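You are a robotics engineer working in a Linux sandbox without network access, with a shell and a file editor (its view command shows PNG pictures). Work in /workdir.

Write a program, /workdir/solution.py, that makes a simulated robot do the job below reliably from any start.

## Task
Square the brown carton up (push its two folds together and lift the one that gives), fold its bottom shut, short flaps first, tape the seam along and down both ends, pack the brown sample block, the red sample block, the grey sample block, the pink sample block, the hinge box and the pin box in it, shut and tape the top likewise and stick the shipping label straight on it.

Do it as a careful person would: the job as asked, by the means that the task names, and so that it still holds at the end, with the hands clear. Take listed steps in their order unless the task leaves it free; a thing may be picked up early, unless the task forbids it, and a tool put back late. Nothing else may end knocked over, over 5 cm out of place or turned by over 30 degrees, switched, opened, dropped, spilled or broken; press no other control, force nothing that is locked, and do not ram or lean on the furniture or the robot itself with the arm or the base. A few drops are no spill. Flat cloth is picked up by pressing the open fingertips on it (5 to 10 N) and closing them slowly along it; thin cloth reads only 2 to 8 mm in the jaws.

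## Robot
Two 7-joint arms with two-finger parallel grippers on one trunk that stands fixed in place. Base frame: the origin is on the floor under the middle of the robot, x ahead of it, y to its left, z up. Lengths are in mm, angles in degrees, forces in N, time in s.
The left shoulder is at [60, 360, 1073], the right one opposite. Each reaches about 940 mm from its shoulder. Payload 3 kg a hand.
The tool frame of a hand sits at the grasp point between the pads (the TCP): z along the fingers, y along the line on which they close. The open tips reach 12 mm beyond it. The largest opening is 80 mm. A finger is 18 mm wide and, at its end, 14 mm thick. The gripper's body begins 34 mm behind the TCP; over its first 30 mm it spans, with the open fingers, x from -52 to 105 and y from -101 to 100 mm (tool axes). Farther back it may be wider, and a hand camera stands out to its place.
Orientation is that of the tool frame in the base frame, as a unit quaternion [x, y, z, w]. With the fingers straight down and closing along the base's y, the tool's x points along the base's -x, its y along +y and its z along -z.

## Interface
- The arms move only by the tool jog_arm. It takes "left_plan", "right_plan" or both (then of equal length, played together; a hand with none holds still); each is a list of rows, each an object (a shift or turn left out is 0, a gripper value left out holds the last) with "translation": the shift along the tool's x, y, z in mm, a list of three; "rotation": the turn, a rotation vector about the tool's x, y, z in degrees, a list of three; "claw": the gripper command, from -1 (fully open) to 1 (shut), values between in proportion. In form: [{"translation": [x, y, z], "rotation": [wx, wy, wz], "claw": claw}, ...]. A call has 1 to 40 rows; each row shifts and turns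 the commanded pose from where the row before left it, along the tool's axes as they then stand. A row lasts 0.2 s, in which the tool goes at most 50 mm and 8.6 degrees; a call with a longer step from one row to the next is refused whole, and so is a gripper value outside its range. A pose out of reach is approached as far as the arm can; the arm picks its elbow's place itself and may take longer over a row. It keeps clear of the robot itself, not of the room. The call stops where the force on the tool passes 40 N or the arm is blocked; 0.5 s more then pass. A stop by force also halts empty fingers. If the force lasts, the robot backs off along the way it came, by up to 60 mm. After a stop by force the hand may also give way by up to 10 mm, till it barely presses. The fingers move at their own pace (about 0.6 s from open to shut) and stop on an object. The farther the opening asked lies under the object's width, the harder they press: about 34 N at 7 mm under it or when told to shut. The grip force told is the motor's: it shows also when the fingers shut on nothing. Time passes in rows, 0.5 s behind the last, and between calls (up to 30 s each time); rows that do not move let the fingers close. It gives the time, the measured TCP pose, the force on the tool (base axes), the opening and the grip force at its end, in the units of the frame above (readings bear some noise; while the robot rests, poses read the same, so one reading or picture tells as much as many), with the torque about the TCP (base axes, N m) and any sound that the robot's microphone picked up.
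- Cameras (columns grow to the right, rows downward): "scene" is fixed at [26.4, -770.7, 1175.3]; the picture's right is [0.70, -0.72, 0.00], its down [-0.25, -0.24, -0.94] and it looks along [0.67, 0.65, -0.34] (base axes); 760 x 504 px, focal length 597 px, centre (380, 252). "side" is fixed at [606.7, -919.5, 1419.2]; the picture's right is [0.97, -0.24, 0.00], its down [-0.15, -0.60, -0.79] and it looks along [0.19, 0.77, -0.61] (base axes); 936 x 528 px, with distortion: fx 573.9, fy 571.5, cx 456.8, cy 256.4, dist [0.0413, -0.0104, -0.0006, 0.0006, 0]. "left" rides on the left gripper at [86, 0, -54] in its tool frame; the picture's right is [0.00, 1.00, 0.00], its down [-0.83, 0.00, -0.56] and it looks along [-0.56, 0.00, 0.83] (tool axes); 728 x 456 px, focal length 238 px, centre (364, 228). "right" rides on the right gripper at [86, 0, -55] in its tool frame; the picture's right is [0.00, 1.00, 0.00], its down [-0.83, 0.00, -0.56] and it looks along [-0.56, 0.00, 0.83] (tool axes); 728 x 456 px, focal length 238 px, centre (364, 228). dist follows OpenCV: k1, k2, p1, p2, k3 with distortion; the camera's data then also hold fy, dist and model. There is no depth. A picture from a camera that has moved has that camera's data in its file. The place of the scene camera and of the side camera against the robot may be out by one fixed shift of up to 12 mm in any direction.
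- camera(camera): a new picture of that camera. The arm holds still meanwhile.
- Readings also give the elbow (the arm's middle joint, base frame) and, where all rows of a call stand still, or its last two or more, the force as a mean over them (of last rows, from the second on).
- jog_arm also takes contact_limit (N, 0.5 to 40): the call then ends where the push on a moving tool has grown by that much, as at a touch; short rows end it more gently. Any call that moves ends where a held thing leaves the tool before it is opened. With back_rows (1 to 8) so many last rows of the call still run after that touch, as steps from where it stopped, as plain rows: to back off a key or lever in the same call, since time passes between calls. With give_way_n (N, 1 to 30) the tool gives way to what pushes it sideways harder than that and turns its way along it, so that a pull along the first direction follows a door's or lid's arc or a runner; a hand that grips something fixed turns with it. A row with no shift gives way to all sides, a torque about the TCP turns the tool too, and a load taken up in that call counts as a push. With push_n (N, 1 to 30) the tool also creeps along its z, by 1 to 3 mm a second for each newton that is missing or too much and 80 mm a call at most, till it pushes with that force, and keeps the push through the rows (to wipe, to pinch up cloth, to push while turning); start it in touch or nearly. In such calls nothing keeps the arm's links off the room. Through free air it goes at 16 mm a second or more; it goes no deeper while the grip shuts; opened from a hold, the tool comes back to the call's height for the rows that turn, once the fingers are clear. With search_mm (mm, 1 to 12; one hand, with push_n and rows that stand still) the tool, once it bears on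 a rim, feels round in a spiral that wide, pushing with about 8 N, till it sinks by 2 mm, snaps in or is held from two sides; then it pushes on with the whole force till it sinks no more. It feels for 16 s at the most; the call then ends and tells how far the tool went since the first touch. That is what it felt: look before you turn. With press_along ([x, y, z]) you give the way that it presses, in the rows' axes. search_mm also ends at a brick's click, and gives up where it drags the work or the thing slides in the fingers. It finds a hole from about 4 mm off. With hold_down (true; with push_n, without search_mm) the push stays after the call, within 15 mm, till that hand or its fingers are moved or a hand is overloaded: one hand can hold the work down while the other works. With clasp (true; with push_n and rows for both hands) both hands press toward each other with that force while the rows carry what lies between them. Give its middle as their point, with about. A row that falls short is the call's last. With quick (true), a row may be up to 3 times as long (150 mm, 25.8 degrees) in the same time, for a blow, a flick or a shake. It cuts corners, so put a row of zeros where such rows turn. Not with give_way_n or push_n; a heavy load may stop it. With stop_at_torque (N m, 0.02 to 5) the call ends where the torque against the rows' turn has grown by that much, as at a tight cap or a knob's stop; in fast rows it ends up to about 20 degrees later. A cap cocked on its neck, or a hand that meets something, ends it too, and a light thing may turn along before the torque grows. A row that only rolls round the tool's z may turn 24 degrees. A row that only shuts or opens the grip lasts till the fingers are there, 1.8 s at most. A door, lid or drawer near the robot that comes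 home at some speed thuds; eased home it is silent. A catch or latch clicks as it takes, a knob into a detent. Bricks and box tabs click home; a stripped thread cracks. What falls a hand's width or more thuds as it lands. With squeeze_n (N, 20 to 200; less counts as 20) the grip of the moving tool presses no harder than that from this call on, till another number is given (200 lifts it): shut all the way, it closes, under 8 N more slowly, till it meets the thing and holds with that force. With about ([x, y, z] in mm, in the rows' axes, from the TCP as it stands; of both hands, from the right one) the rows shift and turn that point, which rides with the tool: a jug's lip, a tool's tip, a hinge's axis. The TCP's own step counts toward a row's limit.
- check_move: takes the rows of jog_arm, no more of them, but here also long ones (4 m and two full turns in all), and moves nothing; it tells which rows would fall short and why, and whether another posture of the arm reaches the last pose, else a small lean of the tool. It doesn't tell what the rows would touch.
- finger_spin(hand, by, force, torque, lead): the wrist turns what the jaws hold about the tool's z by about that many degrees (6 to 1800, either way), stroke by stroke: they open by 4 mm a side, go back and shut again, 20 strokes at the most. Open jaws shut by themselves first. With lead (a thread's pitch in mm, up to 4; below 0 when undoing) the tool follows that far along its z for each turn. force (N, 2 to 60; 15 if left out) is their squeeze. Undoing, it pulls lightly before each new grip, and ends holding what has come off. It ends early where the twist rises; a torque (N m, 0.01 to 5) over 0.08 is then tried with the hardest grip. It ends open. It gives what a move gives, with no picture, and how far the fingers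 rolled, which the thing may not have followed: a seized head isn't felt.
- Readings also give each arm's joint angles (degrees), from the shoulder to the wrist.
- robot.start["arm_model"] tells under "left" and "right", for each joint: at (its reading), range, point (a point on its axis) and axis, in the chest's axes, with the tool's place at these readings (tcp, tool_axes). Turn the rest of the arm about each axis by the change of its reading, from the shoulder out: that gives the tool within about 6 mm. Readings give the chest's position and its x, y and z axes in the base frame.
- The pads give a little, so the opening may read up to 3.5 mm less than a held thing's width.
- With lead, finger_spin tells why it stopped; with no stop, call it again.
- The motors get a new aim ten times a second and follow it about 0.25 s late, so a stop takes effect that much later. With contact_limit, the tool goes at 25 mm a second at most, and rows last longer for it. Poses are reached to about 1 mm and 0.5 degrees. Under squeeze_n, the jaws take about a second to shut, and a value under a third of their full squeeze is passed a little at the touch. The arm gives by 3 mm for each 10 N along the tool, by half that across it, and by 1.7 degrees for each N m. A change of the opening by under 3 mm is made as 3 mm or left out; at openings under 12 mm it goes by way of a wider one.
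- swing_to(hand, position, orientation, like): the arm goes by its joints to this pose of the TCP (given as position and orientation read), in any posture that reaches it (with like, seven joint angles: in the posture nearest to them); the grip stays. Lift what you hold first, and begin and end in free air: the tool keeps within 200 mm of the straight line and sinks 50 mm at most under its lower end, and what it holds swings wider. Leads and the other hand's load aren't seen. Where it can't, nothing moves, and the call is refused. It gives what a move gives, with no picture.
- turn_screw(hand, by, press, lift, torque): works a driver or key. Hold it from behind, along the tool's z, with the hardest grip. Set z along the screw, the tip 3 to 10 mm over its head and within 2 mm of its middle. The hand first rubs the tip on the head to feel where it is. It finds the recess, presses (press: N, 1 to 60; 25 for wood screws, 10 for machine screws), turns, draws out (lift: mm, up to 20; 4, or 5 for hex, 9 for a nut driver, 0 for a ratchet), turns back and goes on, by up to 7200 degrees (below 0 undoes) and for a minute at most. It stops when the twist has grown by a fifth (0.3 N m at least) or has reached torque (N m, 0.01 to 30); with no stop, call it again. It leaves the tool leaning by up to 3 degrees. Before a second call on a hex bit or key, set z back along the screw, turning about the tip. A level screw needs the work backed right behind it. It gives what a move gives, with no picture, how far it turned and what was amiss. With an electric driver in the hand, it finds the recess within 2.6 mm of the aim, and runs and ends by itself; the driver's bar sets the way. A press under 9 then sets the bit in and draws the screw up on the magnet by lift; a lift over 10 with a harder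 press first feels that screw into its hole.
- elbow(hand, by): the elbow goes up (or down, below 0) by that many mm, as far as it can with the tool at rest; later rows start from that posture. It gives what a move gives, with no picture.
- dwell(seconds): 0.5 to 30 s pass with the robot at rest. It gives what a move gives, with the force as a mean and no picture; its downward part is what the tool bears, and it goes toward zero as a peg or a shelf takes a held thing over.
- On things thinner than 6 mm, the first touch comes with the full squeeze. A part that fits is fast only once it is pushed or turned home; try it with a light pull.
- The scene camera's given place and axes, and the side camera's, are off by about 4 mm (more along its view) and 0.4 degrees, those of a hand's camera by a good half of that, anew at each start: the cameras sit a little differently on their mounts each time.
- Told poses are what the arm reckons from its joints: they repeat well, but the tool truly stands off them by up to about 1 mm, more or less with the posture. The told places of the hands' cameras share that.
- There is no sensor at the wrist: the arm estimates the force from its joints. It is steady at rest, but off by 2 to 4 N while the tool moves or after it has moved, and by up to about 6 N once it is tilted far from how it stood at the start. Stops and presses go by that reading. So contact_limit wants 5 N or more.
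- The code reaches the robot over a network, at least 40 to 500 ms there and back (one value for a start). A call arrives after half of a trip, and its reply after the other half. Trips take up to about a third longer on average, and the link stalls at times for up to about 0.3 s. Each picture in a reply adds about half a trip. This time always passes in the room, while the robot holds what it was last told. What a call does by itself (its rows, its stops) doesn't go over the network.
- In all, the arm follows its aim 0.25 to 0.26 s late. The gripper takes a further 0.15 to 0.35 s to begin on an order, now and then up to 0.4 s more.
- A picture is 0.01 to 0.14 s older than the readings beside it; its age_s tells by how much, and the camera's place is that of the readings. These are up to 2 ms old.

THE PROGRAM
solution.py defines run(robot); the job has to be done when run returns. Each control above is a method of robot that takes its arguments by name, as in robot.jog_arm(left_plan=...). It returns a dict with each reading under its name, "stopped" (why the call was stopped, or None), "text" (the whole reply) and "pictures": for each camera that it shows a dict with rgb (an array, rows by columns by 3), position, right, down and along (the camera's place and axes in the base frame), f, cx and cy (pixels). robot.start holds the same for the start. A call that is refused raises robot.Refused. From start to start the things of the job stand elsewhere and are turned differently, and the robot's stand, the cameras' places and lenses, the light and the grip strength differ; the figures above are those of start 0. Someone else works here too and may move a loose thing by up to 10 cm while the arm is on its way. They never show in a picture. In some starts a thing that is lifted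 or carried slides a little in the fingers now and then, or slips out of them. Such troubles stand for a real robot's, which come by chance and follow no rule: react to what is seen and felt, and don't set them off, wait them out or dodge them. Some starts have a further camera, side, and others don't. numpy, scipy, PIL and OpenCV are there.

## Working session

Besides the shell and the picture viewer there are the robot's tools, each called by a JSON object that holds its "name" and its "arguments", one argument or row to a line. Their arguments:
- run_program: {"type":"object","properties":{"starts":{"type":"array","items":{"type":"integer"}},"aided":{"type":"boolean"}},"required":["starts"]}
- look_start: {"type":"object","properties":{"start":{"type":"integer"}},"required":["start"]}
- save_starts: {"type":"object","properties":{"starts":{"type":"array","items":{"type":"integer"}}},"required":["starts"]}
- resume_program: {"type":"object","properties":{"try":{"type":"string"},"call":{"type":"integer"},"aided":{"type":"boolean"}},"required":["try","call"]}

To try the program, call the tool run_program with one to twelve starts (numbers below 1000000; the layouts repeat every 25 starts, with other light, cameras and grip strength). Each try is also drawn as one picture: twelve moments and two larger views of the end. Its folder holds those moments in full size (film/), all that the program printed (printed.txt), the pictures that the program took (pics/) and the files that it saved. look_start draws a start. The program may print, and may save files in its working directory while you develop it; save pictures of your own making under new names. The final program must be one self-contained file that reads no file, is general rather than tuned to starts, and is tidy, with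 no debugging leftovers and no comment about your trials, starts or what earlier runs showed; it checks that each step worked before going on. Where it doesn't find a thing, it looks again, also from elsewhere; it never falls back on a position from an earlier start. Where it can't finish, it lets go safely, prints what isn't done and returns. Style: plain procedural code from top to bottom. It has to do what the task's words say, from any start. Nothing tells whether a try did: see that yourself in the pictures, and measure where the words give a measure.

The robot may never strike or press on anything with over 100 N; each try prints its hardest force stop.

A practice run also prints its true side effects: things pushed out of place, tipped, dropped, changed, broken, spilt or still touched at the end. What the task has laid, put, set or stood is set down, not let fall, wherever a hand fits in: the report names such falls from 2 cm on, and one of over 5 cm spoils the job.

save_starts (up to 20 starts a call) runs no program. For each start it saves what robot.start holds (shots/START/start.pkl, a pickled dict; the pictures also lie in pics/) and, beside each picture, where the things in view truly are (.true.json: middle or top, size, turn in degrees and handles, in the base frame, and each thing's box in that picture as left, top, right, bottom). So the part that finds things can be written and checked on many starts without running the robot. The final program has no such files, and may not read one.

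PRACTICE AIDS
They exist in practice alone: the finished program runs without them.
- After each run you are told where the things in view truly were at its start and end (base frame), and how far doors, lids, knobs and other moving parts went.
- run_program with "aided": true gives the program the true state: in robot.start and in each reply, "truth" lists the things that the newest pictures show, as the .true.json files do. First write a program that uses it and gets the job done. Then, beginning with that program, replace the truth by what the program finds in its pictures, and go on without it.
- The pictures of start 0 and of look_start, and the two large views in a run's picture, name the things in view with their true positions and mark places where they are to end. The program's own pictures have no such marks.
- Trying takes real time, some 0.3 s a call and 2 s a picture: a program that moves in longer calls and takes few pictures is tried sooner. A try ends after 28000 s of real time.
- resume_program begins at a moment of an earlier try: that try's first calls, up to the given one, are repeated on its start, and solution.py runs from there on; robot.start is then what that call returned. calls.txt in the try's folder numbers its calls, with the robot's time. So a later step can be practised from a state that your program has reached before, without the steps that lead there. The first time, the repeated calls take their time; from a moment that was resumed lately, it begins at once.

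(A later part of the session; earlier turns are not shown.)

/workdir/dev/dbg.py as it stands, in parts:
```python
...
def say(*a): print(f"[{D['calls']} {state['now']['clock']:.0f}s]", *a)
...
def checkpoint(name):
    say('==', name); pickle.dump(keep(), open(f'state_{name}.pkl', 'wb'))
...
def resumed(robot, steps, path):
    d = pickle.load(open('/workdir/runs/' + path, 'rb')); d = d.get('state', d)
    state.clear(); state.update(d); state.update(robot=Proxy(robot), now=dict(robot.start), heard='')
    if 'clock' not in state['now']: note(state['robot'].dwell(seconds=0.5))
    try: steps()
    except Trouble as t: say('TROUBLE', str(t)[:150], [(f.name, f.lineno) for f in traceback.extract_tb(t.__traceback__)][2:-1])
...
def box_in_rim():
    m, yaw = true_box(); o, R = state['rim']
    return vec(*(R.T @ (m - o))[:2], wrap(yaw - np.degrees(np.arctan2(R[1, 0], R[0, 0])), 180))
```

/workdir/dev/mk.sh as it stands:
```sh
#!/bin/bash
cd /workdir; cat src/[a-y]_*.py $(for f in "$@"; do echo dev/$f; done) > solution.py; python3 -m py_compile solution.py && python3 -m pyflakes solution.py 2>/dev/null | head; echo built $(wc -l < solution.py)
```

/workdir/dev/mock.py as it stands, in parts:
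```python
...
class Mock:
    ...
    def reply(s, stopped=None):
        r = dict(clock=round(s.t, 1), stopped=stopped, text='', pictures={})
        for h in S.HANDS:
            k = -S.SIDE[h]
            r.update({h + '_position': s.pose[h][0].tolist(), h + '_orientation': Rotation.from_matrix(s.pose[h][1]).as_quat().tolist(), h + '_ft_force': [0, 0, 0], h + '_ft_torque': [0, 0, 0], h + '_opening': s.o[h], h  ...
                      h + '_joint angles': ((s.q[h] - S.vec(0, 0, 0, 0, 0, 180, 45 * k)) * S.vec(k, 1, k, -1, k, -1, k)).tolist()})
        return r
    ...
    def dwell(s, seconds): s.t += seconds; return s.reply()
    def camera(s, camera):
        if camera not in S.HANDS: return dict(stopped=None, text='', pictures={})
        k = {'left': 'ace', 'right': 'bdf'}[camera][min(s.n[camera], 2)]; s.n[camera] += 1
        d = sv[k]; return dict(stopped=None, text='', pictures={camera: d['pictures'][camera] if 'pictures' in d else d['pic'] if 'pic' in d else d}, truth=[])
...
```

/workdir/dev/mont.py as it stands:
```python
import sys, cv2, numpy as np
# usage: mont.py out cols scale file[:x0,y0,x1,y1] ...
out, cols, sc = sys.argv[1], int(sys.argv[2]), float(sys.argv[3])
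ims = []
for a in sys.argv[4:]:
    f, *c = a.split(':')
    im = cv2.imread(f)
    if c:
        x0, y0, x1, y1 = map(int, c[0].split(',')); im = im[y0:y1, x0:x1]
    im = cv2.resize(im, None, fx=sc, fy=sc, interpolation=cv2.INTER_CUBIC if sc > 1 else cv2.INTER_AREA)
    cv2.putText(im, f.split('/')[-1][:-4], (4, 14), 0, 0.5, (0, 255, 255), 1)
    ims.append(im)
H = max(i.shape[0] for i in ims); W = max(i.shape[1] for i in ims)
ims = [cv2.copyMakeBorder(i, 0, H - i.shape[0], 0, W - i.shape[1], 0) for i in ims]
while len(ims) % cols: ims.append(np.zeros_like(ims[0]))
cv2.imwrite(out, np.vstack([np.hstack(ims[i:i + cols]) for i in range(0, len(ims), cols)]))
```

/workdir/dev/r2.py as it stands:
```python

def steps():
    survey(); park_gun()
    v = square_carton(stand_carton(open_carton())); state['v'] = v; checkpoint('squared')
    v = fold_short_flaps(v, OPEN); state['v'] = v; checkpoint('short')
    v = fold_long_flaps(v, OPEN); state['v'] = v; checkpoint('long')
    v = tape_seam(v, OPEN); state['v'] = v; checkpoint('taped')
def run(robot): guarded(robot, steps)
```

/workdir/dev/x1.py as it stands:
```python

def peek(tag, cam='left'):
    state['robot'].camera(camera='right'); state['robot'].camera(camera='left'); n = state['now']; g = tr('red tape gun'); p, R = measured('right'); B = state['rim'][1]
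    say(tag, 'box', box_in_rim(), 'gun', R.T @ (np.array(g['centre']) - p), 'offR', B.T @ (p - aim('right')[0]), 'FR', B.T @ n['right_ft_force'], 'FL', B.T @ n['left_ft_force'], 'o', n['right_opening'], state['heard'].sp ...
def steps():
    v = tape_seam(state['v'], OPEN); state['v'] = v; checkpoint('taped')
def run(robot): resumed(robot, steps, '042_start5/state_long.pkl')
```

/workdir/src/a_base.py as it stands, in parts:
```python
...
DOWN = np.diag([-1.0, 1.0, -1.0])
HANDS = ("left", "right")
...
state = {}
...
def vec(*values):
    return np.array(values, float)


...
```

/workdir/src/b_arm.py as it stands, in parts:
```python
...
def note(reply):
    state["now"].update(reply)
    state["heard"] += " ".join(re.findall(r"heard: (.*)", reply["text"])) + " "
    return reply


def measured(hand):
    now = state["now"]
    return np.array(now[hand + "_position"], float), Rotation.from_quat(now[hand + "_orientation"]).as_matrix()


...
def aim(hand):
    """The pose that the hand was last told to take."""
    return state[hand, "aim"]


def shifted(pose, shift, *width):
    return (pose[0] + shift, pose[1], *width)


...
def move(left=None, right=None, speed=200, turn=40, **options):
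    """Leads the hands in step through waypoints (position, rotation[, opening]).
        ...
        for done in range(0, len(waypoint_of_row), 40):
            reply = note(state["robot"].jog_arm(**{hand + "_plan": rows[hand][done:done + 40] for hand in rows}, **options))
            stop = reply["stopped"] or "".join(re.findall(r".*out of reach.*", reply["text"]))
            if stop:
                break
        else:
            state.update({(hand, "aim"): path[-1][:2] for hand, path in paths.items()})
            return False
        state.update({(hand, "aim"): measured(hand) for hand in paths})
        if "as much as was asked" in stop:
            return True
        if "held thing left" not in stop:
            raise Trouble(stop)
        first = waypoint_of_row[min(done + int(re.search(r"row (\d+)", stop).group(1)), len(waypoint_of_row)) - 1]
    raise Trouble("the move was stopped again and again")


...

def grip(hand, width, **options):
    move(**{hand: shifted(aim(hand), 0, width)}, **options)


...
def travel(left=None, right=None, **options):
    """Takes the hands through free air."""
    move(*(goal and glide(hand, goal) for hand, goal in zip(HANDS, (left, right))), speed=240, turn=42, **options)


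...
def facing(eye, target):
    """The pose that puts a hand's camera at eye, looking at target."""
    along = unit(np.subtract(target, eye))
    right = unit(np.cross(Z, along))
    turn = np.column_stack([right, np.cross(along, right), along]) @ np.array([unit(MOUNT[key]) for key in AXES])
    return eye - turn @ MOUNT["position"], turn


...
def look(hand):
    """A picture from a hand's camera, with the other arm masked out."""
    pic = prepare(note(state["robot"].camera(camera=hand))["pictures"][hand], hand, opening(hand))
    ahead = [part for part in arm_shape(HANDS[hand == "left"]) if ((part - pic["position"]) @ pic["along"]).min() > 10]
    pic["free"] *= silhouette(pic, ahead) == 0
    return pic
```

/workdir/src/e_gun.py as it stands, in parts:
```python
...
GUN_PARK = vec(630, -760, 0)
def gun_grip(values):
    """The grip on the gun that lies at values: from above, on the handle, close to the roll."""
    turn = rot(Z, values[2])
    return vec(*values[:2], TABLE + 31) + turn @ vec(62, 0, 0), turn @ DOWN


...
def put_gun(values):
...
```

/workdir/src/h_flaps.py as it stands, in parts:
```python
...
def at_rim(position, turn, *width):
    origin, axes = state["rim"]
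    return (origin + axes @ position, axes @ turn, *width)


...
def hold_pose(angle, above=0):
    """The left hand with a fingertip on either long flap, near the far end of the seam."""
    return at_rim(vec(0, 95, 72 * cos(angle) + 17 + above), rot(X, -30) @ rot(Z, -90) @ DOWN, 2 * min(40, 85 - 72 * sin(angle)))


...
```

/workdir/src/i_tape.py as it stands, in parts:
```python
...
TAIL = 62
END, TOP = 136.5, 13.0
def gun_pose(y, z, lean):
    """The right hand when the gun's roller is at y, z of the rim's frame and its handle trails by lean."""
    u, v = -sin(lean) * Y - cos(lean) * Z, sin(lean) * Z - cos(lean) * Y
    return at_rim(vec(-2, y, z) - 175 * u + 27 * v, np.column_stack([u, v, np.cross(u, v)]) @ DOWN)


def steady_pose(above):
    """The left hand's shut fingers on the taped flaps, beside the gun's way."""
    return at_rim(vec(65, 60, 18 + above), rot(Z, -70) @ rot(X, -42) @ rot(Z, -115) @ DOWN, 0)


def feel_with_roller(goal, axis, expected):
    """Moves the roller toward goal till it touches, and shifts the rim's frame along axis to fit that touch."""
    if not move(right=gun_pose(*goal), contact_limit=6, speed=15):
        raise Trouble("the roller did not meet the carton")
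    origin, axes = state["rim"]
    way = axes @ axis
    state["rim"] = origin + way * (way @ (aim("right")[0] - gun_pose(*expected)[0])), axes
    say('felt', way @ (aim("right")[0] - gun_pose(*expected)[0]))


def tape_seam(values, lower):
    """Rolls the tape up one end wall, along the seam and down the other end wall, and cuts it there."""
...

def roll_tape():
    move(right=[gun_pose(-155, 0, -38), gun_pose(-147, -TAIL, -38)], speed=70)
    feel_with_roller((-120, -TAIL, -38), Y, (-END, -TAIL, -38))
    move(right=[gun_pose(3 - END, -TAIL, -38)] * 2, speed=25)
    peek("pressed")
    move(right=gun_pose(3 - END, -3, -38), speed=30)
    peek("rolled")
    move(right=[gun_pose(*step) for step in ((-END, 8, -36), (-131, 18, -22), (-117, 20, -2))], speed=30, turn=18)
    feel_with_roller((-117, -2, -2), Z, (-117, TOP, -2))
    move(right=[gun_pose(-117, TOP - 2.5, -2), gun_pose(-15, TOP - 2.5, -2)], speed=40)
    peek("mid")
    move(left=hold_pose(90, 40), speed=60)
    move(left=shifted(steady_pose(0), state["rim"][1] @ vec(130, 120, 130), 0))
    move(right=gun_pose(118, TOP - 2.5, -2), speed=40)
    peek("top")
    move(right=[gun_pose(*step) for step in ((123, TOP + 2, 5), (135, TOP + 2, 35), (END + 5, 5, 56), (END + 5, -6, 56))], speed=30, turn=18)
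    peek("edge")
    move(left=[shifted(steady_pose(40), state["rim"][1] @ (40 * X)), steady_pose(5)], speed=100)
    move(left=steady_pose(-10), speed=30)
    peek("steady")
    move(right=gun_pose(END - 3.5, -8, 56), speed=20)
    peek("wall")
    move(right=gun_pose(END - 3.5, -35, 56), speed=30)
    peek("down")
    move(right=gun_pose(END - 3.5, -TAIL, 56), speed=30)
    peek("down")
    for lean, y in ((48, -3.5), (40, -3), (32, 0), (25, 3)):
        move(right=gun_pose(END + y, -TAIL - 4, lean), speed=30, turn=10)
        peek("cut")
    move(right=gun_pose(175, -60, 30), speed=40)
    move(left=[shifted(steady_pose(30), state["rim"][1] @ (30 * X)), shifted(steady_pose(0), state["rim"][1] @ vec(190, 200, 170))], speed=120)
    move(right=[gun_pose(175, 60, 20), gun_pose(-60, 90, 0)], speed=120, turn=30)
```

{"name": "resume_program", "arguments": {
  "try": "042_start5",
  "call": 81,
  "aided": true
}}

```text
start 5: the program ran to its end; ended at 289 s after 73 calls; force stops 0; side effects: none; picture: runs/051_start5/film.png
truly, at the start (base frame, mm): brown carton middle [737.0, -156.0, 742.0], turned -99.0 degrees; sample block middle [624.0, 94.0, 751.0], turned -86.0 degrees; brown carton inside top [693.0, -149.0, 828.0], turned -99.0 degrees; sample block middle [572.0, 218.0, 751.0], turned 78.0 degrees; sample block middle [877.0, 221.0, 751.0], turned -134.0 degrees; sample block middle [748.0, 270.0, 751.0], turned 76.0 degrees; hinge box middle [737.0, 92.0, 756.0], turned 106.0 degrees; pin box middle [665.0, 251.0, 756.0], turned -68.0 degrees; shipping label middle [907.0, 81.0, 815.0], turned -111.0 degrees; brown carton back bottom flap middle [618.0, -310.0, 752.0], turned to 0.0 degrees (shut 90.0, open 0.0); brown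 carton front bottom flap middle [644.0, -142.0, 742.0], turned to 0.0 degrees (shut 90.0, open 0.0); brown carton left bottom flap middle [653.0, -108.0, 749.0], turned to 0.0 degrees (shut 90.0, open 0.0); brown carton back wall middle [711.0, -324.0, 752.0], turned to 178.0 degrees (shut 90.0, open 0.0); brown carton right bottom flap middle [617.0, -345.0, 745.0], turned to -0.0 degrees (shut 90.0, open 0.0); brown carton left wall middle [742.0, -121.0, 749.0], turned to 2.0 degrees (shut 90.0, open 0.0); brown carton right wall middle [706.0, -359.0, 745.0], turned to 2.0 degrees (shut 90.0, open 0.0)
truly, at the end (base frame, mm): brown carton middle [659.0, -343.0, 876.0], turned -29.0 degrees; sample block middle [624.0, 94.0, 751.0], turned -86.0 degrees; brown carton inside top [700.0, -267.0, 921.0], turned -29.0 degrees; sample block middle [572.0, 218.0, 751.0], turned 78.0 degrees; sample block middle [877.0, 221.0, 751.0], turned -134.0 degrees; sample block middle [748.0, 270.0, 751.0], turned 76.0 degrees; hinge box middle [737.0, 92.0, 756.0], turned 106.0 degrees; pin box middle [665.0, 251.0, 756.0], turned -68.0 degrees; shipping label middle [907.0, 81.0, 815.0], turned -111.0 degrees; brown carton front bottom flap middle [679.0, -305.0, 927.0], turned to 90.2 degrees (shut 90.0, open 0.0); brown carton left bottom flap middle [634.0, -232.0, 922.0], turned to 91.3 degrees (shut 90.0, open 0.0); brown carton back bottom flap middle [727.0, -232.0, 927.0], turned to 90.1 degrees (shut 90.0, open 0.0); brown carton left wall middle [597.0, -210.0, 876.0], turned to 87.7 degrees (shut 90.0, open 0.0); brown carton right bottom flap middle [773.0, -305.0, 922.0], turned to 91.1 degrees (shut 90.0, open 0.0); brown carton back wall middle [748.0,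 -194.0, 876.0], turned to 92.3 degrees (shut 90.0, open 0.0); brown carton right wall middle [810.0, -328.0, 876.0], turned to 87.7 degrees (shut 90.0, open 0.0)
truly, parts that move: brown carton back bottom flap turns from 90 (shut) to 0 (open) degrees: 0 at the start, 0 to 90.3 on the way, 90.1 at the end; brown carton front bottom flap turns from 90 (shut) to 0 (open) degrees: 0 at the start, 0 to 90.3 on the way, 90.2 at the end; brown carton left bottom flap turns from 90 (shut) to 0 (open) degrees: 0 at the start, 0 to 91.4 on the way, 91.3 at the end; brown carton back wall turns from 90 (shut) to 0 (open) degrees: 178 at the start, 92.3 to 178 on the way, 92.3 at the end; brown carton right bottom flap turns from 90 (shut) to 0 (open) degrees: -0 at the start, -0 to 91.2 on the way, 91.1 at the end; brown carton left wall turns from 90 (shut) to 0 (open) degrees: 2 at the start, 2 to 87.7 on the way, 87.7 at the end; brown carton right wall turns from 90 (shut) to 0 (open) degrees: 2 at the start, 2 to 87.7 on the way, 87.7 at the end; brown carton left top flap turns from 90 (shut) to 0 (open) degrees: -0.3 at the start, -0.3 to -0.2 on the way, -0.2 at the end
[7 183s] carton [ 679.3 -268.9   51.9   86.6  124.7  140.7   83.    86.7] q0.59 err[2.9 1.  1. ] yaw-39.0 bbf90 bw92 fbf90 lbf91 ltf-0 lw88 rbf91
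[16 207s] swung gun [-35.6  18.4   2.3] off [-2.  -1.   0.9] F [5.4, -1.1, -2.3] [0.7, -1.7, 17.6] o 22.0 heard []
[16 207s] == swung
[18 212s] felt 6.292040586027715e-14
[21 213s] pressed box [-1.5  7.9 -0.9] gun [-34.9  18.3   1.7] offR [-0.5 -2.2  0.5] FR [ 2.3 -9.9 -1.8] FL [-2.1 -0.1  5.1] o 22.0 []
[24 216s] rolled box [-0.7 10.   0.1] gun [-35.4  17.5   2. ] offR [ 1.  -1.2  0.2] FR [ 2.5 -7.2 -1.9] FL [-1.5 -2.6  4.9] o 22.0 ['rip,', 'rip']
[26 224s] felt 0.0
[29 227s] mid box [-0.7 10.   0.1] gun [-35.1  17.5   1.9] offR [ 1.8 -0.6  3. ] FR [ 2.6 -7.6 10.9] FL [-2.5 -2.8  0.4] o 22.0 ['rip', 'rip,', 'rip,', 'rip']
[34 236s] top box [-0.3 19.2  0.1] gun [-34.7  17.9   1.9] offR [ 2.2 -1.   2.8] FR [ 1.6 -5.1  9.9] FL [-1.7  3.3 -1.9] o 22.0 ['rip,', 'rip,', 'rip']
[37 245s] edge box [-0.6  5.   0.1] gun [-34.8  17.5   2.3] offR [ 2.8 -1.  -2.5] FR [ 4.3 -4.1 -3.1] FL [-1.6  2.2 -2.5] o 22.0 []
[41 249s] steady box [0.2 5.6 0.1] gun [-34.9  17.4   2.2] offR [ 2.9 -0.9 -2.4] FR [ 3.4 -5.7 -3.3] FL [-4.1  3.6 -0.6] o 22.0 []
[44 251s] wall box [3.5 1.1 2.1] gun [-35.   16.9   1.9] offR [ 2.9 -0.4 -3. ] FR [ 3.4 -1.7 -1.5] FL [-1.6  1.7 -0.1] o 22.0 []
[47 253s] down box [2.7 0.5 2.1] gun [-34.9  17.3   1.8] offR [ 2.2 -0.8 -2.6] FR [ 3.7 -4.1 -3.6] FL [-1.8  1.8  0.5] o 22.0 []
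[50 255s] down box [ 3.3 -0.3  2.1] gun [-34.7  17.6   2.5] offR [ 2.4 -0.2 -3. ] FR [ 2.4 -3.3 -3.1] FL [-1.7  3.3  0.9] o 22.0 []
[53 257s] cut box [ 3.3 -0.3  2.1] gun [-34.7  17.6   2.6] offR [ 2.2 -1.1 -2.5] FR [ 2.4 -4.6 -2.5] FL [-2.4  1.3 -0.2] o 22.0 []
[56 259s] cut box [ 4.5 -0.3  3.1] gun [-35.3  16.7   1.6] offR [ 2.6 -0.5 -2.5] FR [ 2.8 -2.8 -1.7] FL [-2.2  1.3 -0.5] o 22.0 []
[59 261s] cut box [ 9.6 -9.3  6.1] gun [-35.2  16.9   2.5] offR [ 2.5  0.2 -2.2] FR [ 1.7 -1.6 -2. ] FL [-1.5  0.9 -0.3] o 22.0 []
[62 263s] cut box [ 13.4 -15.3   9.1] gun [-34.8  16.6   2.3] offR [ 2.2  0.1 -1.8] FR [ 2.5 -1.1  1. ] FL [-1.1  0.4  0.1] o 22.0 []
[73 288s] carton [ 702.8 -267.    59.8   88.2   88.1  106.1   90.    85.8] q0.84 err[-2.2  2.5  1. ] yaw-29.0 bbf90 bw92 fbf90 ftf1 lbf91 lw88 rbf91 rw88
[73 288s] == taped
```

```bash
cd /workdir
python3 - <<'E'
p='/workdir/src/b_arm.py'; s=open(p).read()
s=s.replace('''        state.update({(hand, "aim"): measured(hand) for hand in paths})
        if "as much''','''        state.update({(hand, "aim"): measured(hand) for hand in (HANDS if reply["stopped"] else paths)})
        if "as much''')
s=s.replace('''def grip(hand, width''','''def settle(hand):
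    """Takes the pose of a hand that rests in free air for the one that it was told, which clears errors that add up."""
    note(state["robot"].dwell(seconds=0.5))
    state[hand, "aim"] = measured(hand)


def grip(hand, width''')
open(p,'w').write(s)
p='/workdir/src/i_tape.py'; s=open(p).read()
s=s.replace('''    state["rim"] = origin + way * (way @ (aim("right")[0] - gun_pose(*expected)[0])), axes
    say('felt', way @ (aim("right")[0] - gun_pose(*expected)[0]))
''','''    say('felt', way @ (aim("right")[0] - gun_pose(*expected)[0]))
    state["rim"] = origin + way * (way @ (aim("right")[0] - gun_pose(*expected)[0])), axes
    move(left=shifted(aim("left"), -4 * Z), speed=25)
''')
i=s.index('def roll_tape')
s=s[:i]+'''def roll_tape():
    move(right=[gun_pose(-155, 0, -38), gun_pose(-147, -TAIL, -38)], speed=70)
    feel_with_roller((-120, -TAIL, -38), Y, (-END, -TAIL, -38))
    move(right=[gun_pose(2.5 - END, -TAIL, -38)] * 2, speed=25)
    peek("pressed")
    move(right=gun_pose(2.5 - END, -3, -38), speed=30)
    peek("rolled")
    move(right=[gun_pose(*step) for step in ((-END, 8, -36), (-131, 18, -22), (-117, 20, -2))], speed=30, turn=18)
    feel_with_roller((-117, -2, -2), Z, (-117, TOP, -2))
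    move(right=[gun_pose(-117, TOP - 1.3, -2), gun_pose(-15, TOP - 1.3, -2)], speed=40)
    peek("mid")
    aside = state["rim"][1] @ X
    move(left=[hold_pose(90, 30), shifted(hold_pose(90, 50), 90 * aside, 0), shifted(steady_pose(30), 30 * aside), steady_pose(8)], speed=80)
    settle("left")
    move(left=steady_pose(-6), speed=30)
    peek("steady")
    checkpoint("steady")
    finish_tape()


def finish_tape():
    move(right=gun_pose(118, TOP - 1.3, -2), speed=40)
    peek("top")
    move(right=[gun_pose(*step) for step in ((123, TOP + 3, 5), (135, TOP + 3, 35), (END + 6, 6, 56), (END + 6, -6, 56))], speed=30, turn=18)
    settle("right")
    peek("edge")
    move(right=gun_pose(END - 3, -8, 56), speed=20)
    peek("wall")
    move(right=gun_pose(END - 3, -35, 56), speed=30)
    peek("down")
    move(right=gun_pose(END - 3, -TAIL, 56), speed=30)
    peek("down")
    for lean, y, z in ((48, -3, -72), (42, -3, -74), (36, -2, -74), (30, 0, -70), (25, 2, -65)):
        move(right=gun_pose(END + y, z, lean), speed=30, turn=10)
        peek("cut")
    move(right=gun_pose(175, -60, 30), speed=40)
    move(left=[shifted(steady_pose(30), state["rim"][1] @ (30 * X)), shifted(steady_pose(0), state["rim"][1] @ vec(190, 200, 170))], speed=120)
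    move(right=[gun_pose(175, 60, 20), gun_pose(-60, 90, 0)], speed=120, turn=30)
'''
open(p,'w').write(s)
E
cat runs/051_start5/calls.txt | sed -n 94,100p | cut -c1-120
sed -i "s/^    v = tape_seam(state\['v'\], OPEN); state\['v'\] = v; checkpoint('taped')/    roll_tape(); travel(right=shifted(gun_grip(GUN_PARK), 200 * Z)); put_gun(GUN_PARK); state['v'] = find_carton(state['v'], SHUT, OPEN); checkpoint('taped')/; s#042_start5/state_long.pkl#051_start5/state_swung.pkl#" dev/x1.py
bash dev/mk.sh dbg.py r2.py && python3 dev/mock.py 13 | tail -n +8 && bash dev/mk.sh dbg.py x1.py
```

```text
94 197.5 s jog_arm
95 198.8 s jog_arm
96 207.1 s jog_arm
97 207.2 s camera
98 210.1 s jog_arm
99 211.8 s jog_arm
100 212.8 s jog_arm
built 1008
[81 160s] == long
[88 170s] carton [ 685. -270.   50.   88.   90.   90.   90.   90.] q1.00  
[97 193s] == swung
[99 198s] felt 1.4999999999979428
[104 211s] felt 2.2737367544323206e-12
[109 223s] == steady
   WARN ('finish_tape', 919) right limit [ -74.   91.  100. -154.   18.  210.  110.] at [ 571. -177. 1116.]
   WARN ('finish_tape', 919) right jump [ -73.   88.   98. -156.   11.  213.  112.] -> [ -93.   40.  110. -144.  131.  151.   28.] at [ 554. -163. 1112.]
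   WARN ('finish_tape', 933) right limit [-60.  94. 117. -94. 122. 212.  12.] at [ 714. -297. 1189.]
   WARN ('finish_tape', 933) right jump [-59.  89. 112. -84. 139. 213.  -2.] -> [ -77.   47.   90. -111.   73.  154.  100.] at [ 749. -326. 1194.]
[131 272s] carton [ 685. -270.   50.   88.   90.   90.   90.   90.] q1.00  
[131 272s] == taped
built 1007
```

{"name": "resume_program", "arguments": {
  "try": "051_start5",
  "call": 97,
  "aided": true
}}

```text
start 5: the program ran to its end; ended at 292 s after 62 calls; force stops 0; side effects: none; picture: runs/052_start5/film.png
truly, at the start (base frame, mm): brown carton middle [737.0, -156.0, 742.0], turned -99.0 degrees; sample block middle [624.0, 94.0, 751.0], turned -86.0 degrees; brown carton inside top [693.0, -149.0, 828.0], turned -99.0 degrees; sample block middle [572.0, 218.0, 751.0], turned 78.0 degrees; sample block middle [877.0, 221.0, 751.0], turned -134.0 degrees; sample block middle [748.0, 270.0, 751.0], turned 76.0 degrees; hinge box middle [737.0, 92.0, 756.0], turned 106.0 degrees; pin box middle [665.0, 251.0, 756.0], turned -68.0 degrees; shipping label middle [907.0, 81.0, 815.0], turned -111.0 degrees; brown carton back bottom flap middle [618.0, -310.0, 752.0], turned to 0.0 degrees (shut 90.0, open 0.0); brown carton front bottom flap middle [644.0, -142.0, 742.0], turned to 0.0 degrees (shut 90.0, open 0.0); brown carton left bottom flap middle [653.0, -108.0, 749.0], turned to 0.0 degrees (shut 90.0, open 0.0); brown carton back wall middle [711.0, -324.0, 752.0], turned to 178.0 degrees (shut 90.0, open 0.0); brown carton right bottom flap middle [617.0, -345.0, 745.0], turned to -0.0 degrees (shut 90.0, open 0.0); brown carton left wall middle [742.0, -121.0, 749.0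], turned to 2.0 degrees (shut 90.0, open 0.0); brown carton right wall middle [706.0, -359.0, 745.0], turned to 2.0 degrees (shut 90.0, open 0.0)
truly, at the end (base frame, mm): brown carton middle [642.0, -336.0, 876.0], turned -33.0 degrees; sample block middle [624.0, 94.0, 751.0], turned -86.0 degrees; brown carton inside top [689.0, -263.0, 921.0], turned -33.0 degrees; sample block middle [572.0, 218.0, 751.0], turned 78.0 degrees; sample block middle [877.0, 221.0, 751.0], turned -134.0 degrees; sample block middle [748.0, 270.0, 751.0], turned 76.0 degrees; hinge box middle [737.0, 92.0, 756.0], turned 106.0 degrees; pin box middle [665.0, 251.0, 756.0], turned -68.0 degrees; shipping label middle [907.0, 81.0, 815.0], turned -111.0 degrees; brown carton left bottom flap middle [625.0, -224.0, 922.0], turned to 91.3 degrees (shut 90.0, open 0.0); brown carton front bottom flap middle [666.0, -300.0, 927.0], turned to 90.3 degrees (shut 90.0, open 0.0); brown carton back bottom flap middle [718.0, -230.0, 927.0], turned to 90.3 degrees (shut 90.0, open 0.0); brown carton left wall middle [590.0, -199.0, 876.0], turned to 87.8 degrees (shut 90.0, open 0.0); brown carton right bottom flap middle [759.0, -306.0, 922.0], turned to 91.0 degrees (shut 90.0, open 0.0); brown carton back wall middle [742.0, -194.0, 876.0], turned to 92.2 degrees (shut 90.0, open 0.0); brown carton right wall middle [795.0, -331.0, 876.0], turned to 87.8 degrees (shut 90.0, open 0.0)
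truly, parts that move: brown carton back bottom flap turns from 90 (shut) to 0 (open) degrees: 0 at the start, 0 to 90.3 on the way, 90.3 at the end; brown carton front bottom flap turns from 90 (shut) to 0 (open) degrees: 0 at the start, 0 to 90.3 on the way, 90.3 at the end; brown carton left bottom flap turns from 90 (shut) to 0 (open) degrees: 0 at the start, 0 to 91.4 on the way, 91.3 at the end; brown carton back wall turns from 90 (shut) to 0 (open) degrees: 178 at the start, 92.2 to 178 on the way, 92.2 at the end; brown carton right bottom flap turns from 90 (shut) to 0 (open) degrees: -0 at the start, -0 to 91.2 on the way, 91 at the end; brown carton left wall turns from 90 (shut) to 0 (open) degrees: 2 at the start, 2 to 87.8 on the way, 87.8 at the end; brown carton right wall turns from 90 (shut) to 0 (open) degrees: 2 at the start, 2 to 87.8 on the way, 87.8 at the end; brown carton left top flap turns from 90 (shut) to 0 (open) degrees: -0.3 at the start, -0.3 to -0.2 on the way, -0.3 at the end
[2 212s] felt -1.2131402476788933
[6 214s] pressed box [-2.3  7.9 -0.9] gun [-35.1  17.7   1.6] offR [-1.1 -1.8  0.4] FR [  2.  -11.4  -2.6] FL [-1.7  1.5  7.6] o 22.0 []
[9 217s] rolled box [-2.3  7.9 -0.9] gun [-34.5  17.9   2.4] offR [-0.6 -1.5  0. ] FR [  3.  -11.8  -1.9] FL [-1.4  2.   8.3] o 22.1 ['rip,', 'rip']
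[11 224s] felt -0.8511083173743828
[15 229s] mid box [-2.5  6.5 -0.9] gun [-34.9  17.7   2.2] offR [ 0.6 -1.7  1.7] FR [ 3.1 -4.9  8.5] FL [-2.4 -2.6  5.8] o 22.0 ['rip', 'rip,', 'rip']
[20 237s] steady box [-1.7  7.1 -0.9] gun [-34.8  17.3   1.5] offR [ 0.7 -1.4  1.6] FR [ 3.8 -5.9  7.1] FL [-3.5  1.9  8.3] o 22.0 []
[20 237s] == steady
[23 241s] top box [-1.7  7.1 -0.9] gun [-34.7  18.1   2.3] offR [ 1.1 -2.1  1.6] FR [ 2.3 -5.5 11.7] FL [-3.8  1.2  7.8] o 22.0 ['rip,', 'rip,', 'rip']
[27 251s] edge box [-1.1  6.4 -0.9] gun [-35.6  16.7   2.4] offR [0. 0. 0.] FR [ 3.1 -3.8 -3.2] FL [-3.2  2.1  8.6] o 22.0 []
[30 252s] wall box [0.6 4.1 0.1] gun [-35.3  17.5   1.9] offR [-0.2  0.6 -0.8] FR [ 3.5 -0.9 -3.2] FL [-2.6 -0.6  8.3] o 22.0 ['rip']
[33 254s] down box [0.6 4.1 0.1] gun [-35.4  16.9   2. ] offR [ 0.4  0.9 -0.5] FR [ 3.1 -0.4 -1.2] FL [-2.4 -0.8  8.2] o 22.0 ['rip']
[36 256s] down box [1.2 3.3 0.1] gun [-34.7  16.7   2.3] offR [0.1 0.2 0.3] FR [ 3.4 -1.  -1. ] FL [-2.7 -0.6  8.2] o 22.0 ['rip']
[39 258s] cut box [1.2 3.3 0.1] gun [-35.1  17.1   2.3] offR [ 0.2 -0.2 -0.4] FR [ 2.9 -2.3 -0.7] FL [-2.3 -0.4  8.7] o 22.0 []
[42 260s] cut box [2.7 1.2 2.1] gun [-35.3  17.    2.3] offR [ 0.1  0.8 -0.6] FR [ 1.8 -1.4 -1.3] FL [-2.  -2.3  8. ] o 22.0 []
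[45 261s] cut box [ 5.1 -0.5  3.1] gun [-35.3  17.    2.3] offR [0.6 4.5 1.2] FR [3.  8.  2.7] FL [-1.7 -6.2  7.2] o 22.0 []
[48 263s] cut box [ 8.1 -6.4  5.1] gun [-35.3  17.    2.3] offR [1.5 4.3 1. ] FR [1.7 8.  5.2] FL [-1.6 -6.1  6.9] o 22.1 []
[51 265s] cut box [ 8.1 -6.4  5.1] gun [-34.3  17.2   2.3] offR [1.8 4.6 1.9] FR [1.6 7.6 4.6] FL [-1.9 -4.7  7.2] o 22.1 []
[62 292s] carton [ 692.1 -264.2   56.    87.9   87.8  104.7   85.3   84.6] q0.84 err[-1.1  1.8  1. ] yaw-33.0 bbf90 bw92 fbf90 ftf1 lbf91 lw88 rbf91 rw88
[62 292s] == taped
```

```bash
cd /workdir && grep -n "heard" runs/052_start5/trace.txt | sed 's/q\[.*\]//' | cut -c1-200 | tail -5; tail -12 runs/052_start5/trace.txt | sed 's/q\[[^]]*\]//g' | cut -c1-200; ls runs/052_start5/pics/*.png | tail -4; grep -h "snap" runs/036*/trace.txt | cut -c1-300; cat dev/e13.py
```

```text
13:21 241.2 finish_tape [614, -219, 1115] F[5.7, -1.6, 11.7] T[-0.09, 0.39, 0.58] o22.0   heard: rip, rip, rip
16:28 252.3 finish_tape [471, -108, 1040] F[2.9, 2.2, -3.2] T[-0.16, 0.58, 0.48] o22.0   heard: rip
17:31 254.3 finish_tape [471, -108, 1013] F[2.2, 2.2, -1.2] T[-0.21, 0.51, 0.54] o22.0   heard: rip
18:34 256.2 finish_tape [472, -108, 987] F[2.9, 2.0, -1.0] T[-0.13, 0.48, 0.63] o22.0   heard: rip
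26:54 275.0 finish_tape [748, -324, 1193] F[4.6, -0.7, -2.6] T[-0.38, 0.19, 0.52] o22.1   heard: snap
43 261.1 finish_tape [506, -135, 1013] F[-4.4, 7.3, 2.7] T[0.11, 0.66, 0.61] o22.0   
46 263.0 finish_tape [519, -144, 1024] F[-5.2, 6.3, 5.2] T[0.16, 0.72, 0.73] o22.1   
49 264.6 finish_tape [529, -151, 1035] F[-5.0, 6.0, 4.6] T[0.29, 0.76, 0.59] o22.1   
52 266.9 finish_tape [491, -124, 1033] F[5.7, -1.6, -2.4] T[-0.01, 0.21, 0.69] o22.1   
53 270.6 finish_tape [633, 92, 1117] F[-3.6, -0.3, -2.5] T[-0.33, -0.19, 0.06] o0.0   
54 275.0 finish_tape [748, -324, 1193] F[4.6, -0.7, -2.6] T[-0.38, 0.19, 0.52] o22.1   heard: snap
55 281.6 steps [693, -760, 970] F[-0.6, 0.7, -4.7] T[-0.22, 0.33, -0.08] o22.0   
56 284.0 put_gun [694, -760, 800] F[-0.1, 0.9, -2.9] T[-0.26, 0.2, 0.13] o22.0   
57 285.6 put_gun [694, -760, 772] F[-0.4, 0.7, -2.6] T[-0.2, 0.08, 0.01] o22.0   
58 287.6 put_gun [694, -759, 771] F[0.3, 1.6, 0.8] T[-0.05, 0.1, -0.03] o50.1   
59 288.8 put_gun [694, -759, 890] F[1.3, 0.6, -0.8] T[0.03, 0.19, 0.18] o50.1   
60 291.6 find_carton [623, -28, 1142] F[0.0, -1.0, -0.7] T[0.01, 0.19, -0.02] o0.0  | [623, -498, 1141] F[2.5, 0.6, 0.1] T[-0.13, 0.3, 0.06] o50.1   
runs/052_start5/pics/179_right.png
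runs/052_start5/pics/180_left.png
runs/052_start5/pics/191_left.png
runs/052_start5/pics/192_right.png

def run(robot):
    begin(robot); S['talk'] = False
    T = lambda a: rot(Y, a) @ DOWN
    def shot(h, n):
        p = snap(h)
        pickle.dump({'pic': p, 'r': {k: v for k, v in S['r'].items() if k not in ('pictures',)}, 'truth': S['last'].get('truth')}, open(f'{n}.pkl', 'wb'))
    move(left=(V(646, 130, 1060), DOWN), right=(V(620, -400, 1100), DOWN))
    shot('left', 'a'); shot('right', 'b')
    move(left=(V(700, 130, 980), T(18)), right=(V(700, -300, 1030), T(18)))
    shot('left', 'c'); shot('right', 'd')
    move(left=(V(740, 50, 950), T(0)), right=(V(700, -600, 980), T(15)))
    shot('left', 'e'); shot('right', 'f')
    print(S['r']['clock'])
```

View /workdir/runs/052_start5/film.png

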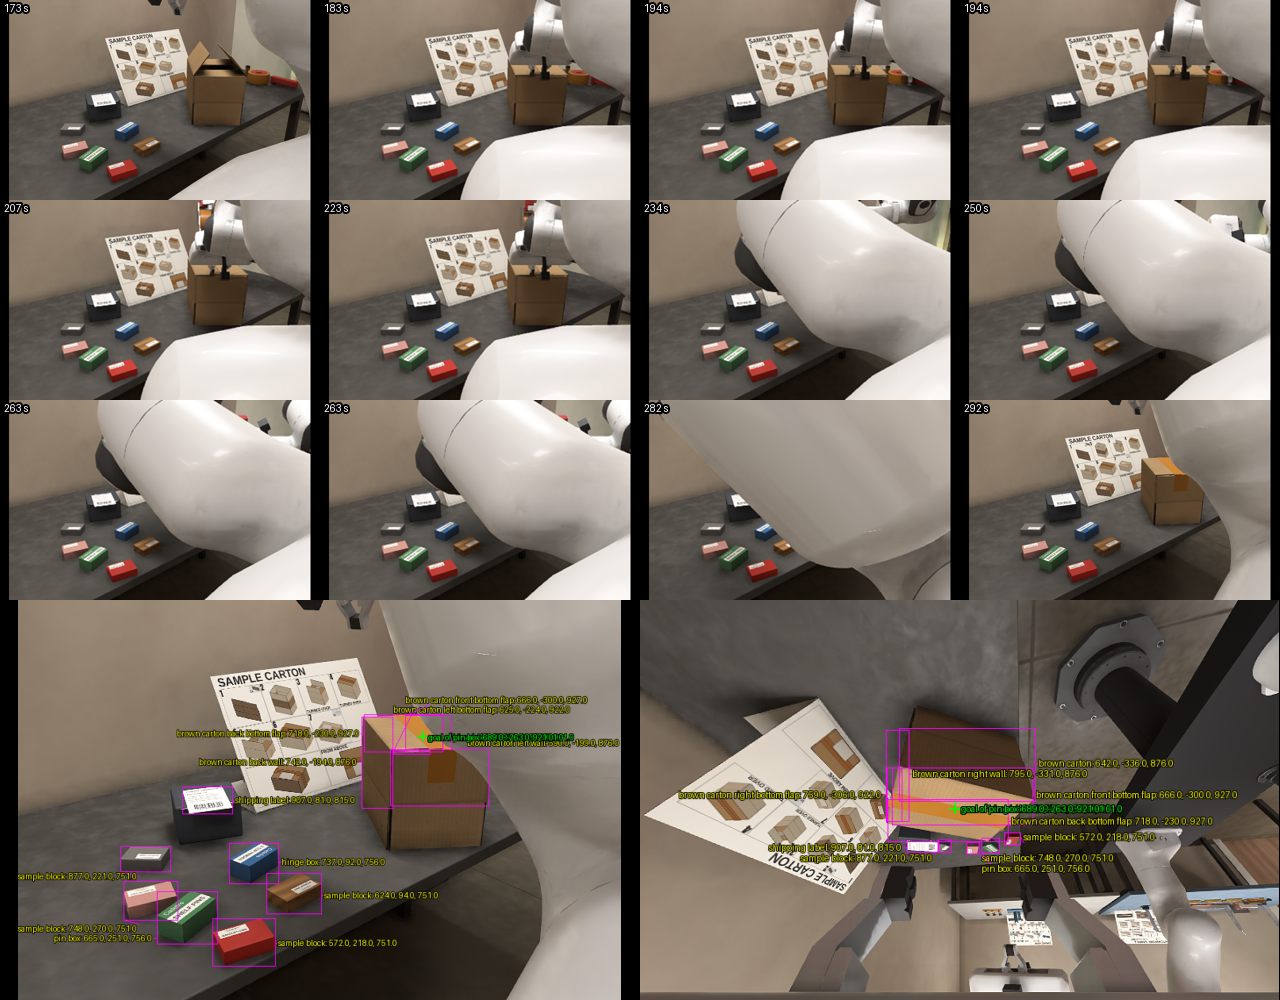

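```bash
cd /workdir && ls runs/036*/ | head -30; grep -n -i "snap" -r runs/03[0-9]*/printed.txt runs/03[0-9]*/trace.txt | cut -c1-260; tail -30 runs/036*/printed.txt | cut -c1-220; cat dev/f1.py | tail -22 | cut -c1-250
```

```text
calls.txt
film
film.png
pics
printed.txt
solution.py
trace.txt
runs/036_start2/printed.txt:28:  TEXT heard: snap / stops so far: 1, the hardest at 43 N
<edge> c=[599.0, -331.0, 876.0] yaw=-42.0 tilt=90 bbf=90 bw=92 fbf=90 lbf=92 ltf=-0 lw=88
hold2 l [ 0.4 -0.1  6.3] [-2.5, 0.7, 22.0] [-0.07, 0.09, -0.01] 0.0 [26, 56, 20, 62, 26, 47, -79] 
<hold2> c=[599.0, -331.0, 876.0] yaw=-42.0 tilt=90 bbf=90 bw=92 fbf=90 lbf=92 lw=88 rbf=95
  TEXT heard: rip
-10 gun [-46.  16.  -5.] [-1.7  0.7  4.8] [-6.8, 2.6, 1.7] 21.9 [5, -21, 21, 160, 152, 58, -23]
-30 gun [-44.  17.  -6.] [-5.2  7.9 14.5] [-21.3, 15.2, 25.0] 22.8 [5, -19, 22, 161, 154, 61, -27]
  TEXT stops so far: 1, the hardest at 43 N
  STOPPED stopped in row 2 (right hand): the force on the tool passed its limit at 43 N (the readings are
-55 gun [-45.  16.  -6.] [0. 0. 0.] [-2.6, 0.6, -5.4] 22.2 [5, -18, 22, 161, 154, 61, -28]
  TEXT stops so far: 1, the hardest at 43 N
42 gun [-45.  15.  -6.] [-0.4 -0.4  0.9] [-2.4, 1.4, -5.4] 22.2 [4, -13, 20, 160, 151, 64, -24]
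  TEXT stops so far: 1, the hardest at 43 N
38 gun [-45.  16.  -6.] [-0.1  0.3  0.8] [-2.3, 1.1, -6.3] 22.2 [3, -13, 19, 159, 149, 62, -18]
  TEXT stops so far: 1, the hardest at 43 N
34 gun [-45.  16.  -6.] [-0.  -0.1  0.9] [-2.6, 1.7, -5.7] 22.2 [3, -13, 17, 159, 148, 62, -13]
  TEXT stops so far: 1, the hardest at 43 N
30 gun [-45.  16.  -6.] [-1.2  0.5  0.4] [-8.0, 2.0, -6.2] 22.2 [3, -14, 16, 158, 146, 62, -8]
  TEXT heard: snap / stops so far: 1, the hardest at 43 N
25 gun [-46.  16.  -7.] [-0.6 -0.2  0.3] [-6.1, 1.6, -6.7] 22.2 [2, -13, 15, 156, 144, 61, -2]
  TEXT stops so far: 1, the hardest at 43 N
145 gun [-45.  15.  -7.] [-0.1  0.4  0.6] [-2.4, 0.9, -4.8] 21.9 [3, -14, 15, 157, 145, 61, -2]
  TEXT stops so far: 1, the hardest at 43 N
170 gun [-46.  16.  -8.] [0.5 0.4 0.8] [-3.2, 0.4, -6.0] 21.9 [5, -16, 17, 159, 149, 60, -3]
  TEXT stops so far: 1, the hardest at 43 N
200 gun [-45.  16.  -7.] [-0.8 -0.1  0.5] [-3.3, 1.6, -5.0] 21.9 [8, -23, 19, 160, 153, 55, -1]
  TEXT the left forearm leant on something, up to 19 N / stops so far: 1, the hardest at 43 N
up gun [-46.  17.  -8.] [-1.3 -1.2  0.6] [-7.8, 0.8, -8.9] 21.9 [10, -30, 11, 152, 138, 44, 29]
  TEXT the left forearm leant on something, up to 12 N / stops so far: 1, the hardest at 43 N
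  TEXT left hand out of reach, approached as far as the arm can: row 13 (row 13: joint 2, 5 at its end (1 is at the shoulder); short by 4.0 mm and 3.0 degrees) / the left forearm leant on something, up to 5 N / stops so 
<end> c=[606.0, -332.0, 876.0] yaw=-41.0 tilt=90 bbf=90 bw=92 fbf=90 lbf=91 ltf=-0 lw=88


def hold_pose(ph, y=95, dz=0, lean=30, c=C, B=B, r=72):
    a = np.radians(ph); R = rot(X, -lean) @ rot(Z, -90) @ DOWN
    half = min(40, 85 - r * np.sin(a))
    low = 12 * np.cos(np.radians(lean)) + 9 * np.sin(np.radians(lean))
    return (c + B @ V(0, y, r * np.cos(a) + 2 + low + dz), B @ R, 2 * half)
def gun_pose(s, z, th, c=C, B=B):
    d = B @ Y
    u = -(np.sin(np.radians(th)) * d + np.cos(np.radians(th)) * Z)
    v = -(np.cos(np.radians(th)) * d - np.sin(np.radians(th)) * Z)
    return c + s * d + z * Z - 189 * u + 27 * v, np.column_stack([u, v, np.cross(u, v)]) @ DOWN
def tape(tag=''):
    for t in S['last'].get('truth') or []:
        if 'tape' in t['name']: print('   ', tag, {k: v for k, v in t.items() if k not in ('box', 'handles', 'foot_top_z')})
def inhand(tag, cam='side'):
    snap(cam); t = [t for t in S['last']['truth'] if 'gun' in t['name']]
    p, R = pose('right')
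    print(tag, 'gun', np.round(R.T @ (np.array(t[0]['centre']) - p)) if t else None, np.round(p - cmd('right')[0], 1), S['r']['right_ft_force'], S['r']['right_opening'], joints('right'))
def hold2_pose(z, c=C, B=B):
    R = rot(Z, -8) @ rot(X, -40) @ rot(Z, -90) @ DOWN
    return (c + B @ V(55, 30, 15 + z), R, 0)
```

```bash
cd /workdir && tail -22 runs/036*/solution.py | cut -c1-250; ls runs/050_start5/pics | grep png | tail -3; python3 dev/mont.py tmp/m.png 2 1.6 runs/052_start5/pics/191_left.png:150,40,550,300 runs/052_start5/pics/192_right.png:150,40,550,300 runs/050_start5/pics/158_left.png:150,40,550,300 runs/051_start5/pics/$(ls runs/051_start5/pics | grep left.png | tail -1):150,40,550,300
```

```text
    return (c + B @ V(55, 30, 15 + z), R, 0)
def run(robot):
    begin(robot); S['persist'] = True
    move(left=hold_pose(90, dz=-9), v=30)
    move(right=(V(680, -600, 1100), None), v=150)
    move(right=glide_path('right', *gun_pose(-150, 40, -30), like=[-10, 45, -10, 75, 105, 72, 95]), v=150, w=30); inhand('swung')
    move(right=gun_pose(-143, -55, -38), v=60); inhand('near')
    move(right=[gun_pose(-131, -55, -38)] * 2, v=25); inhand('press')
    move(right=[gun_pose(-131, -3, -38), gun_pose(-129, 4, -32), gun_pose(-124, 7, -20), gun_pose(-118, 8, -5)], v=30, w=15); inhand('edge')
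    move(right=gun_pose(-15, 7, 5), v=40); inhand('mid')
    move(left=hold_pose(90, dz=40), v=60)
    move(left=(V(640, 0, 1100), hold2_pose(0)[1], 0))
    move(right=[gun_pose(80, 8, 8), gun_pose(112, 10, 10), gun_pose(120, 11, 15), gun_pose(126, 9, 32), gun_pose(130, 3, 46)], v=40, w=15); inhand('edge'); carton('edge', 'left')
    move(left=[hold2_pose(60), hold2_pose(5)], v=100); move(left=hold2_pose(-7), v=30); sh('hold2', 'left'); carton('hold2', 'left')
    for z in (-10, -30, -55):
        move(right=gun_pose(130, z, 46), v=30); inhand(z)
    for th in (42, 38, 34, 30, 25):
        move(right=gun_pose(130 + max(0, 40 - th) * .4, -55, th), v=30, w=10); inhand(th)
    for s, z in ((145, -55), (170, -55), (200, -30)):
        move(right=gun_pose(s, z, 25), v=30); inhand(s)
    move(right=gun_pose(200, 60, 10), v=60); inhand('up')
    move(left=hold2_pose(60)); move(left=look_pose(V(560, 20, 960), V(570, -190, 900), -X)); carton('end', 'left')
150_right.png
158_left.png
159_right.png
```

View /workdir/tmp/m.png

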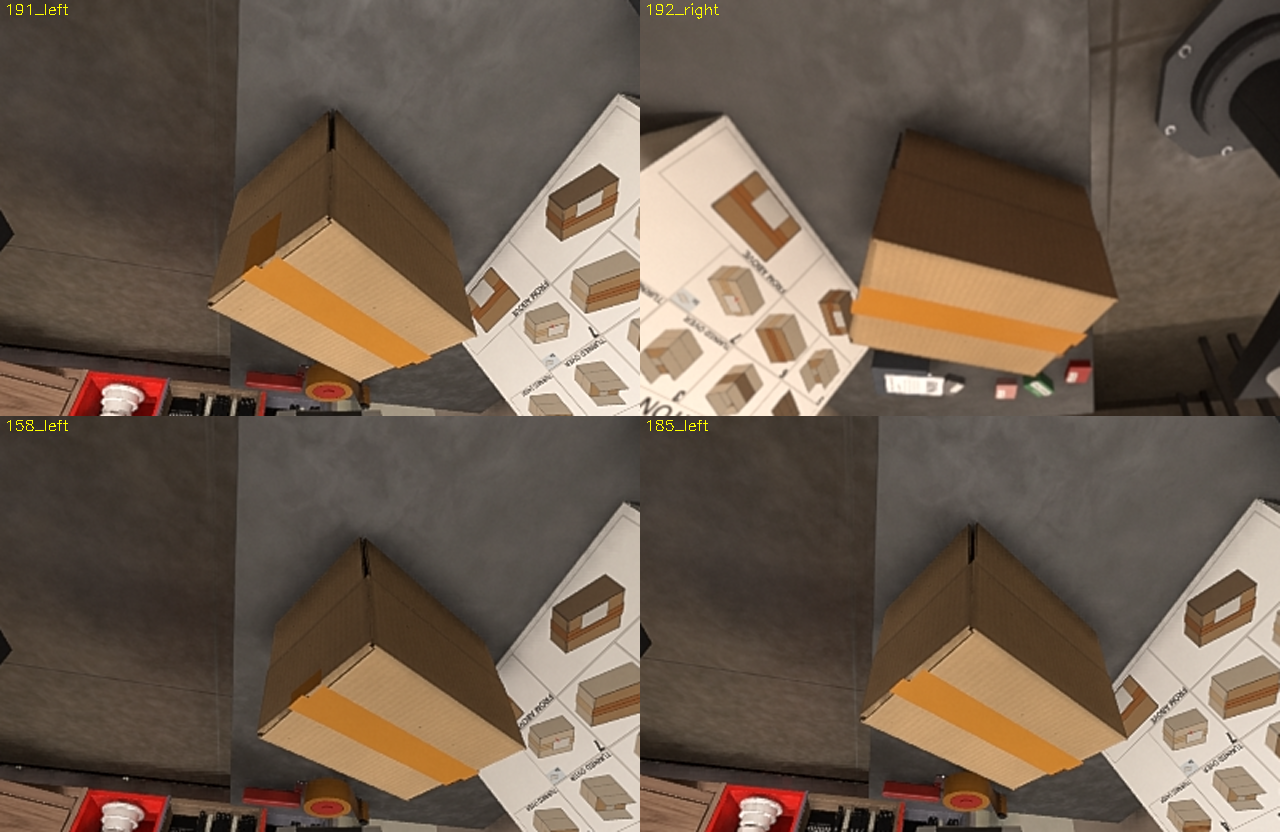

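```bash
cd /workdir && grep -n "" runs/052_start5/calls.txt | sed -n 116,125p | cut -c1-60; cat > dev/x1.py <<'E'

def peek(tag, cam='left'):
    state['robot'].camera(camera='left'); n = state['now']; p, R = measured('right'); B = state['rim'][1]
    say(tag, 'box', box_in_rim(), 'offR', B.T @ (p - aim('right')[0]), 'FR', B.T @ n['right_ft_force'], 'FL', B.T @ n['left_ft_force'], 'o', n['right_opening'], state['heard'].split()); state['heard'] = ''
def steps():
    move(left=steady_pose(-11), speed=30)
    move(right=gun_pose(121, TOP - 1.3, -2), speed=40)
    move(right=[gun_pose(*step) for step in ((125, TOP + 3, 5), (135, TOP + 3, 35), (END + 6, 6, 56), (END + 6, -2, 56))], speed=30, turn=18)
    settle("right"); peek('edge')
    move(right=gun_pose(END - 2, -2, 56), speed=20); peek('wall')
    move(right=gun_pose(END - 2, -57, 56), speed=30); peek("down")
    for lean, y, z in ((48, -2, -57), (42, -2, -57), (38, -1, -57), (34, 1, -57), (30, 2.5, -57), (25, 4, -57), (20, 6, -55), (20, 20, -55), (10, 20, -55), (0, 25, -55)):
        move(right=gun_pose(END + y, z, lean), speed=30, turn=10)
        done = 'snap' in state['heard']; peek(f"cut{lean}")
        if done: break
    move(right=gun_pose(175, -55, 20), speed=40)
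    move(left=[shifted(steady_pose(30), state["rim"][1] @ (30 * X)), shifted(steady_pose(0), state["rim"][1] @ vec(190, 200, 170))], speed=120)
    move(right=[gun_pose(175, 60, 20), gun_pose(-60, 90, 0)], speed=120, turn=30); say(state['heard'])
    travel(right=shifted(gun_grip(GUN_PARK), 200 * Z)); put_gun(GUN_PARK)
    travel(left=facing(at_rim(vec(40, 260, 60), DOWN)[0], at_rim(vec(0, 120, -10), DOWN)[0])); look('left')
    travel(right=facing(at_rim(vec(-130, -190, 70), DOWN)[0], at_rim(vec(0, -120, -10), DOWN)[0])); look('right')
    checkpoint('taped')
def run(robot): resumed(robot, steps, '052_start5/state_steady.pkl')
E
bash dev/mk.sh dbg.py x1.py
```

```text
116:116 236.9 s camera
117:117 237.1 s camera
118:118 241.2 s jog_arm
119:119 241.3 s camera
120:120 241.4 s camera
121:121 249.8 s jog_arm
122:122 250.9 s dwell
123:123 251.0 s camera
124:124 251.2 s camera
125:125 252.3 s jog_arm
built 1023
```

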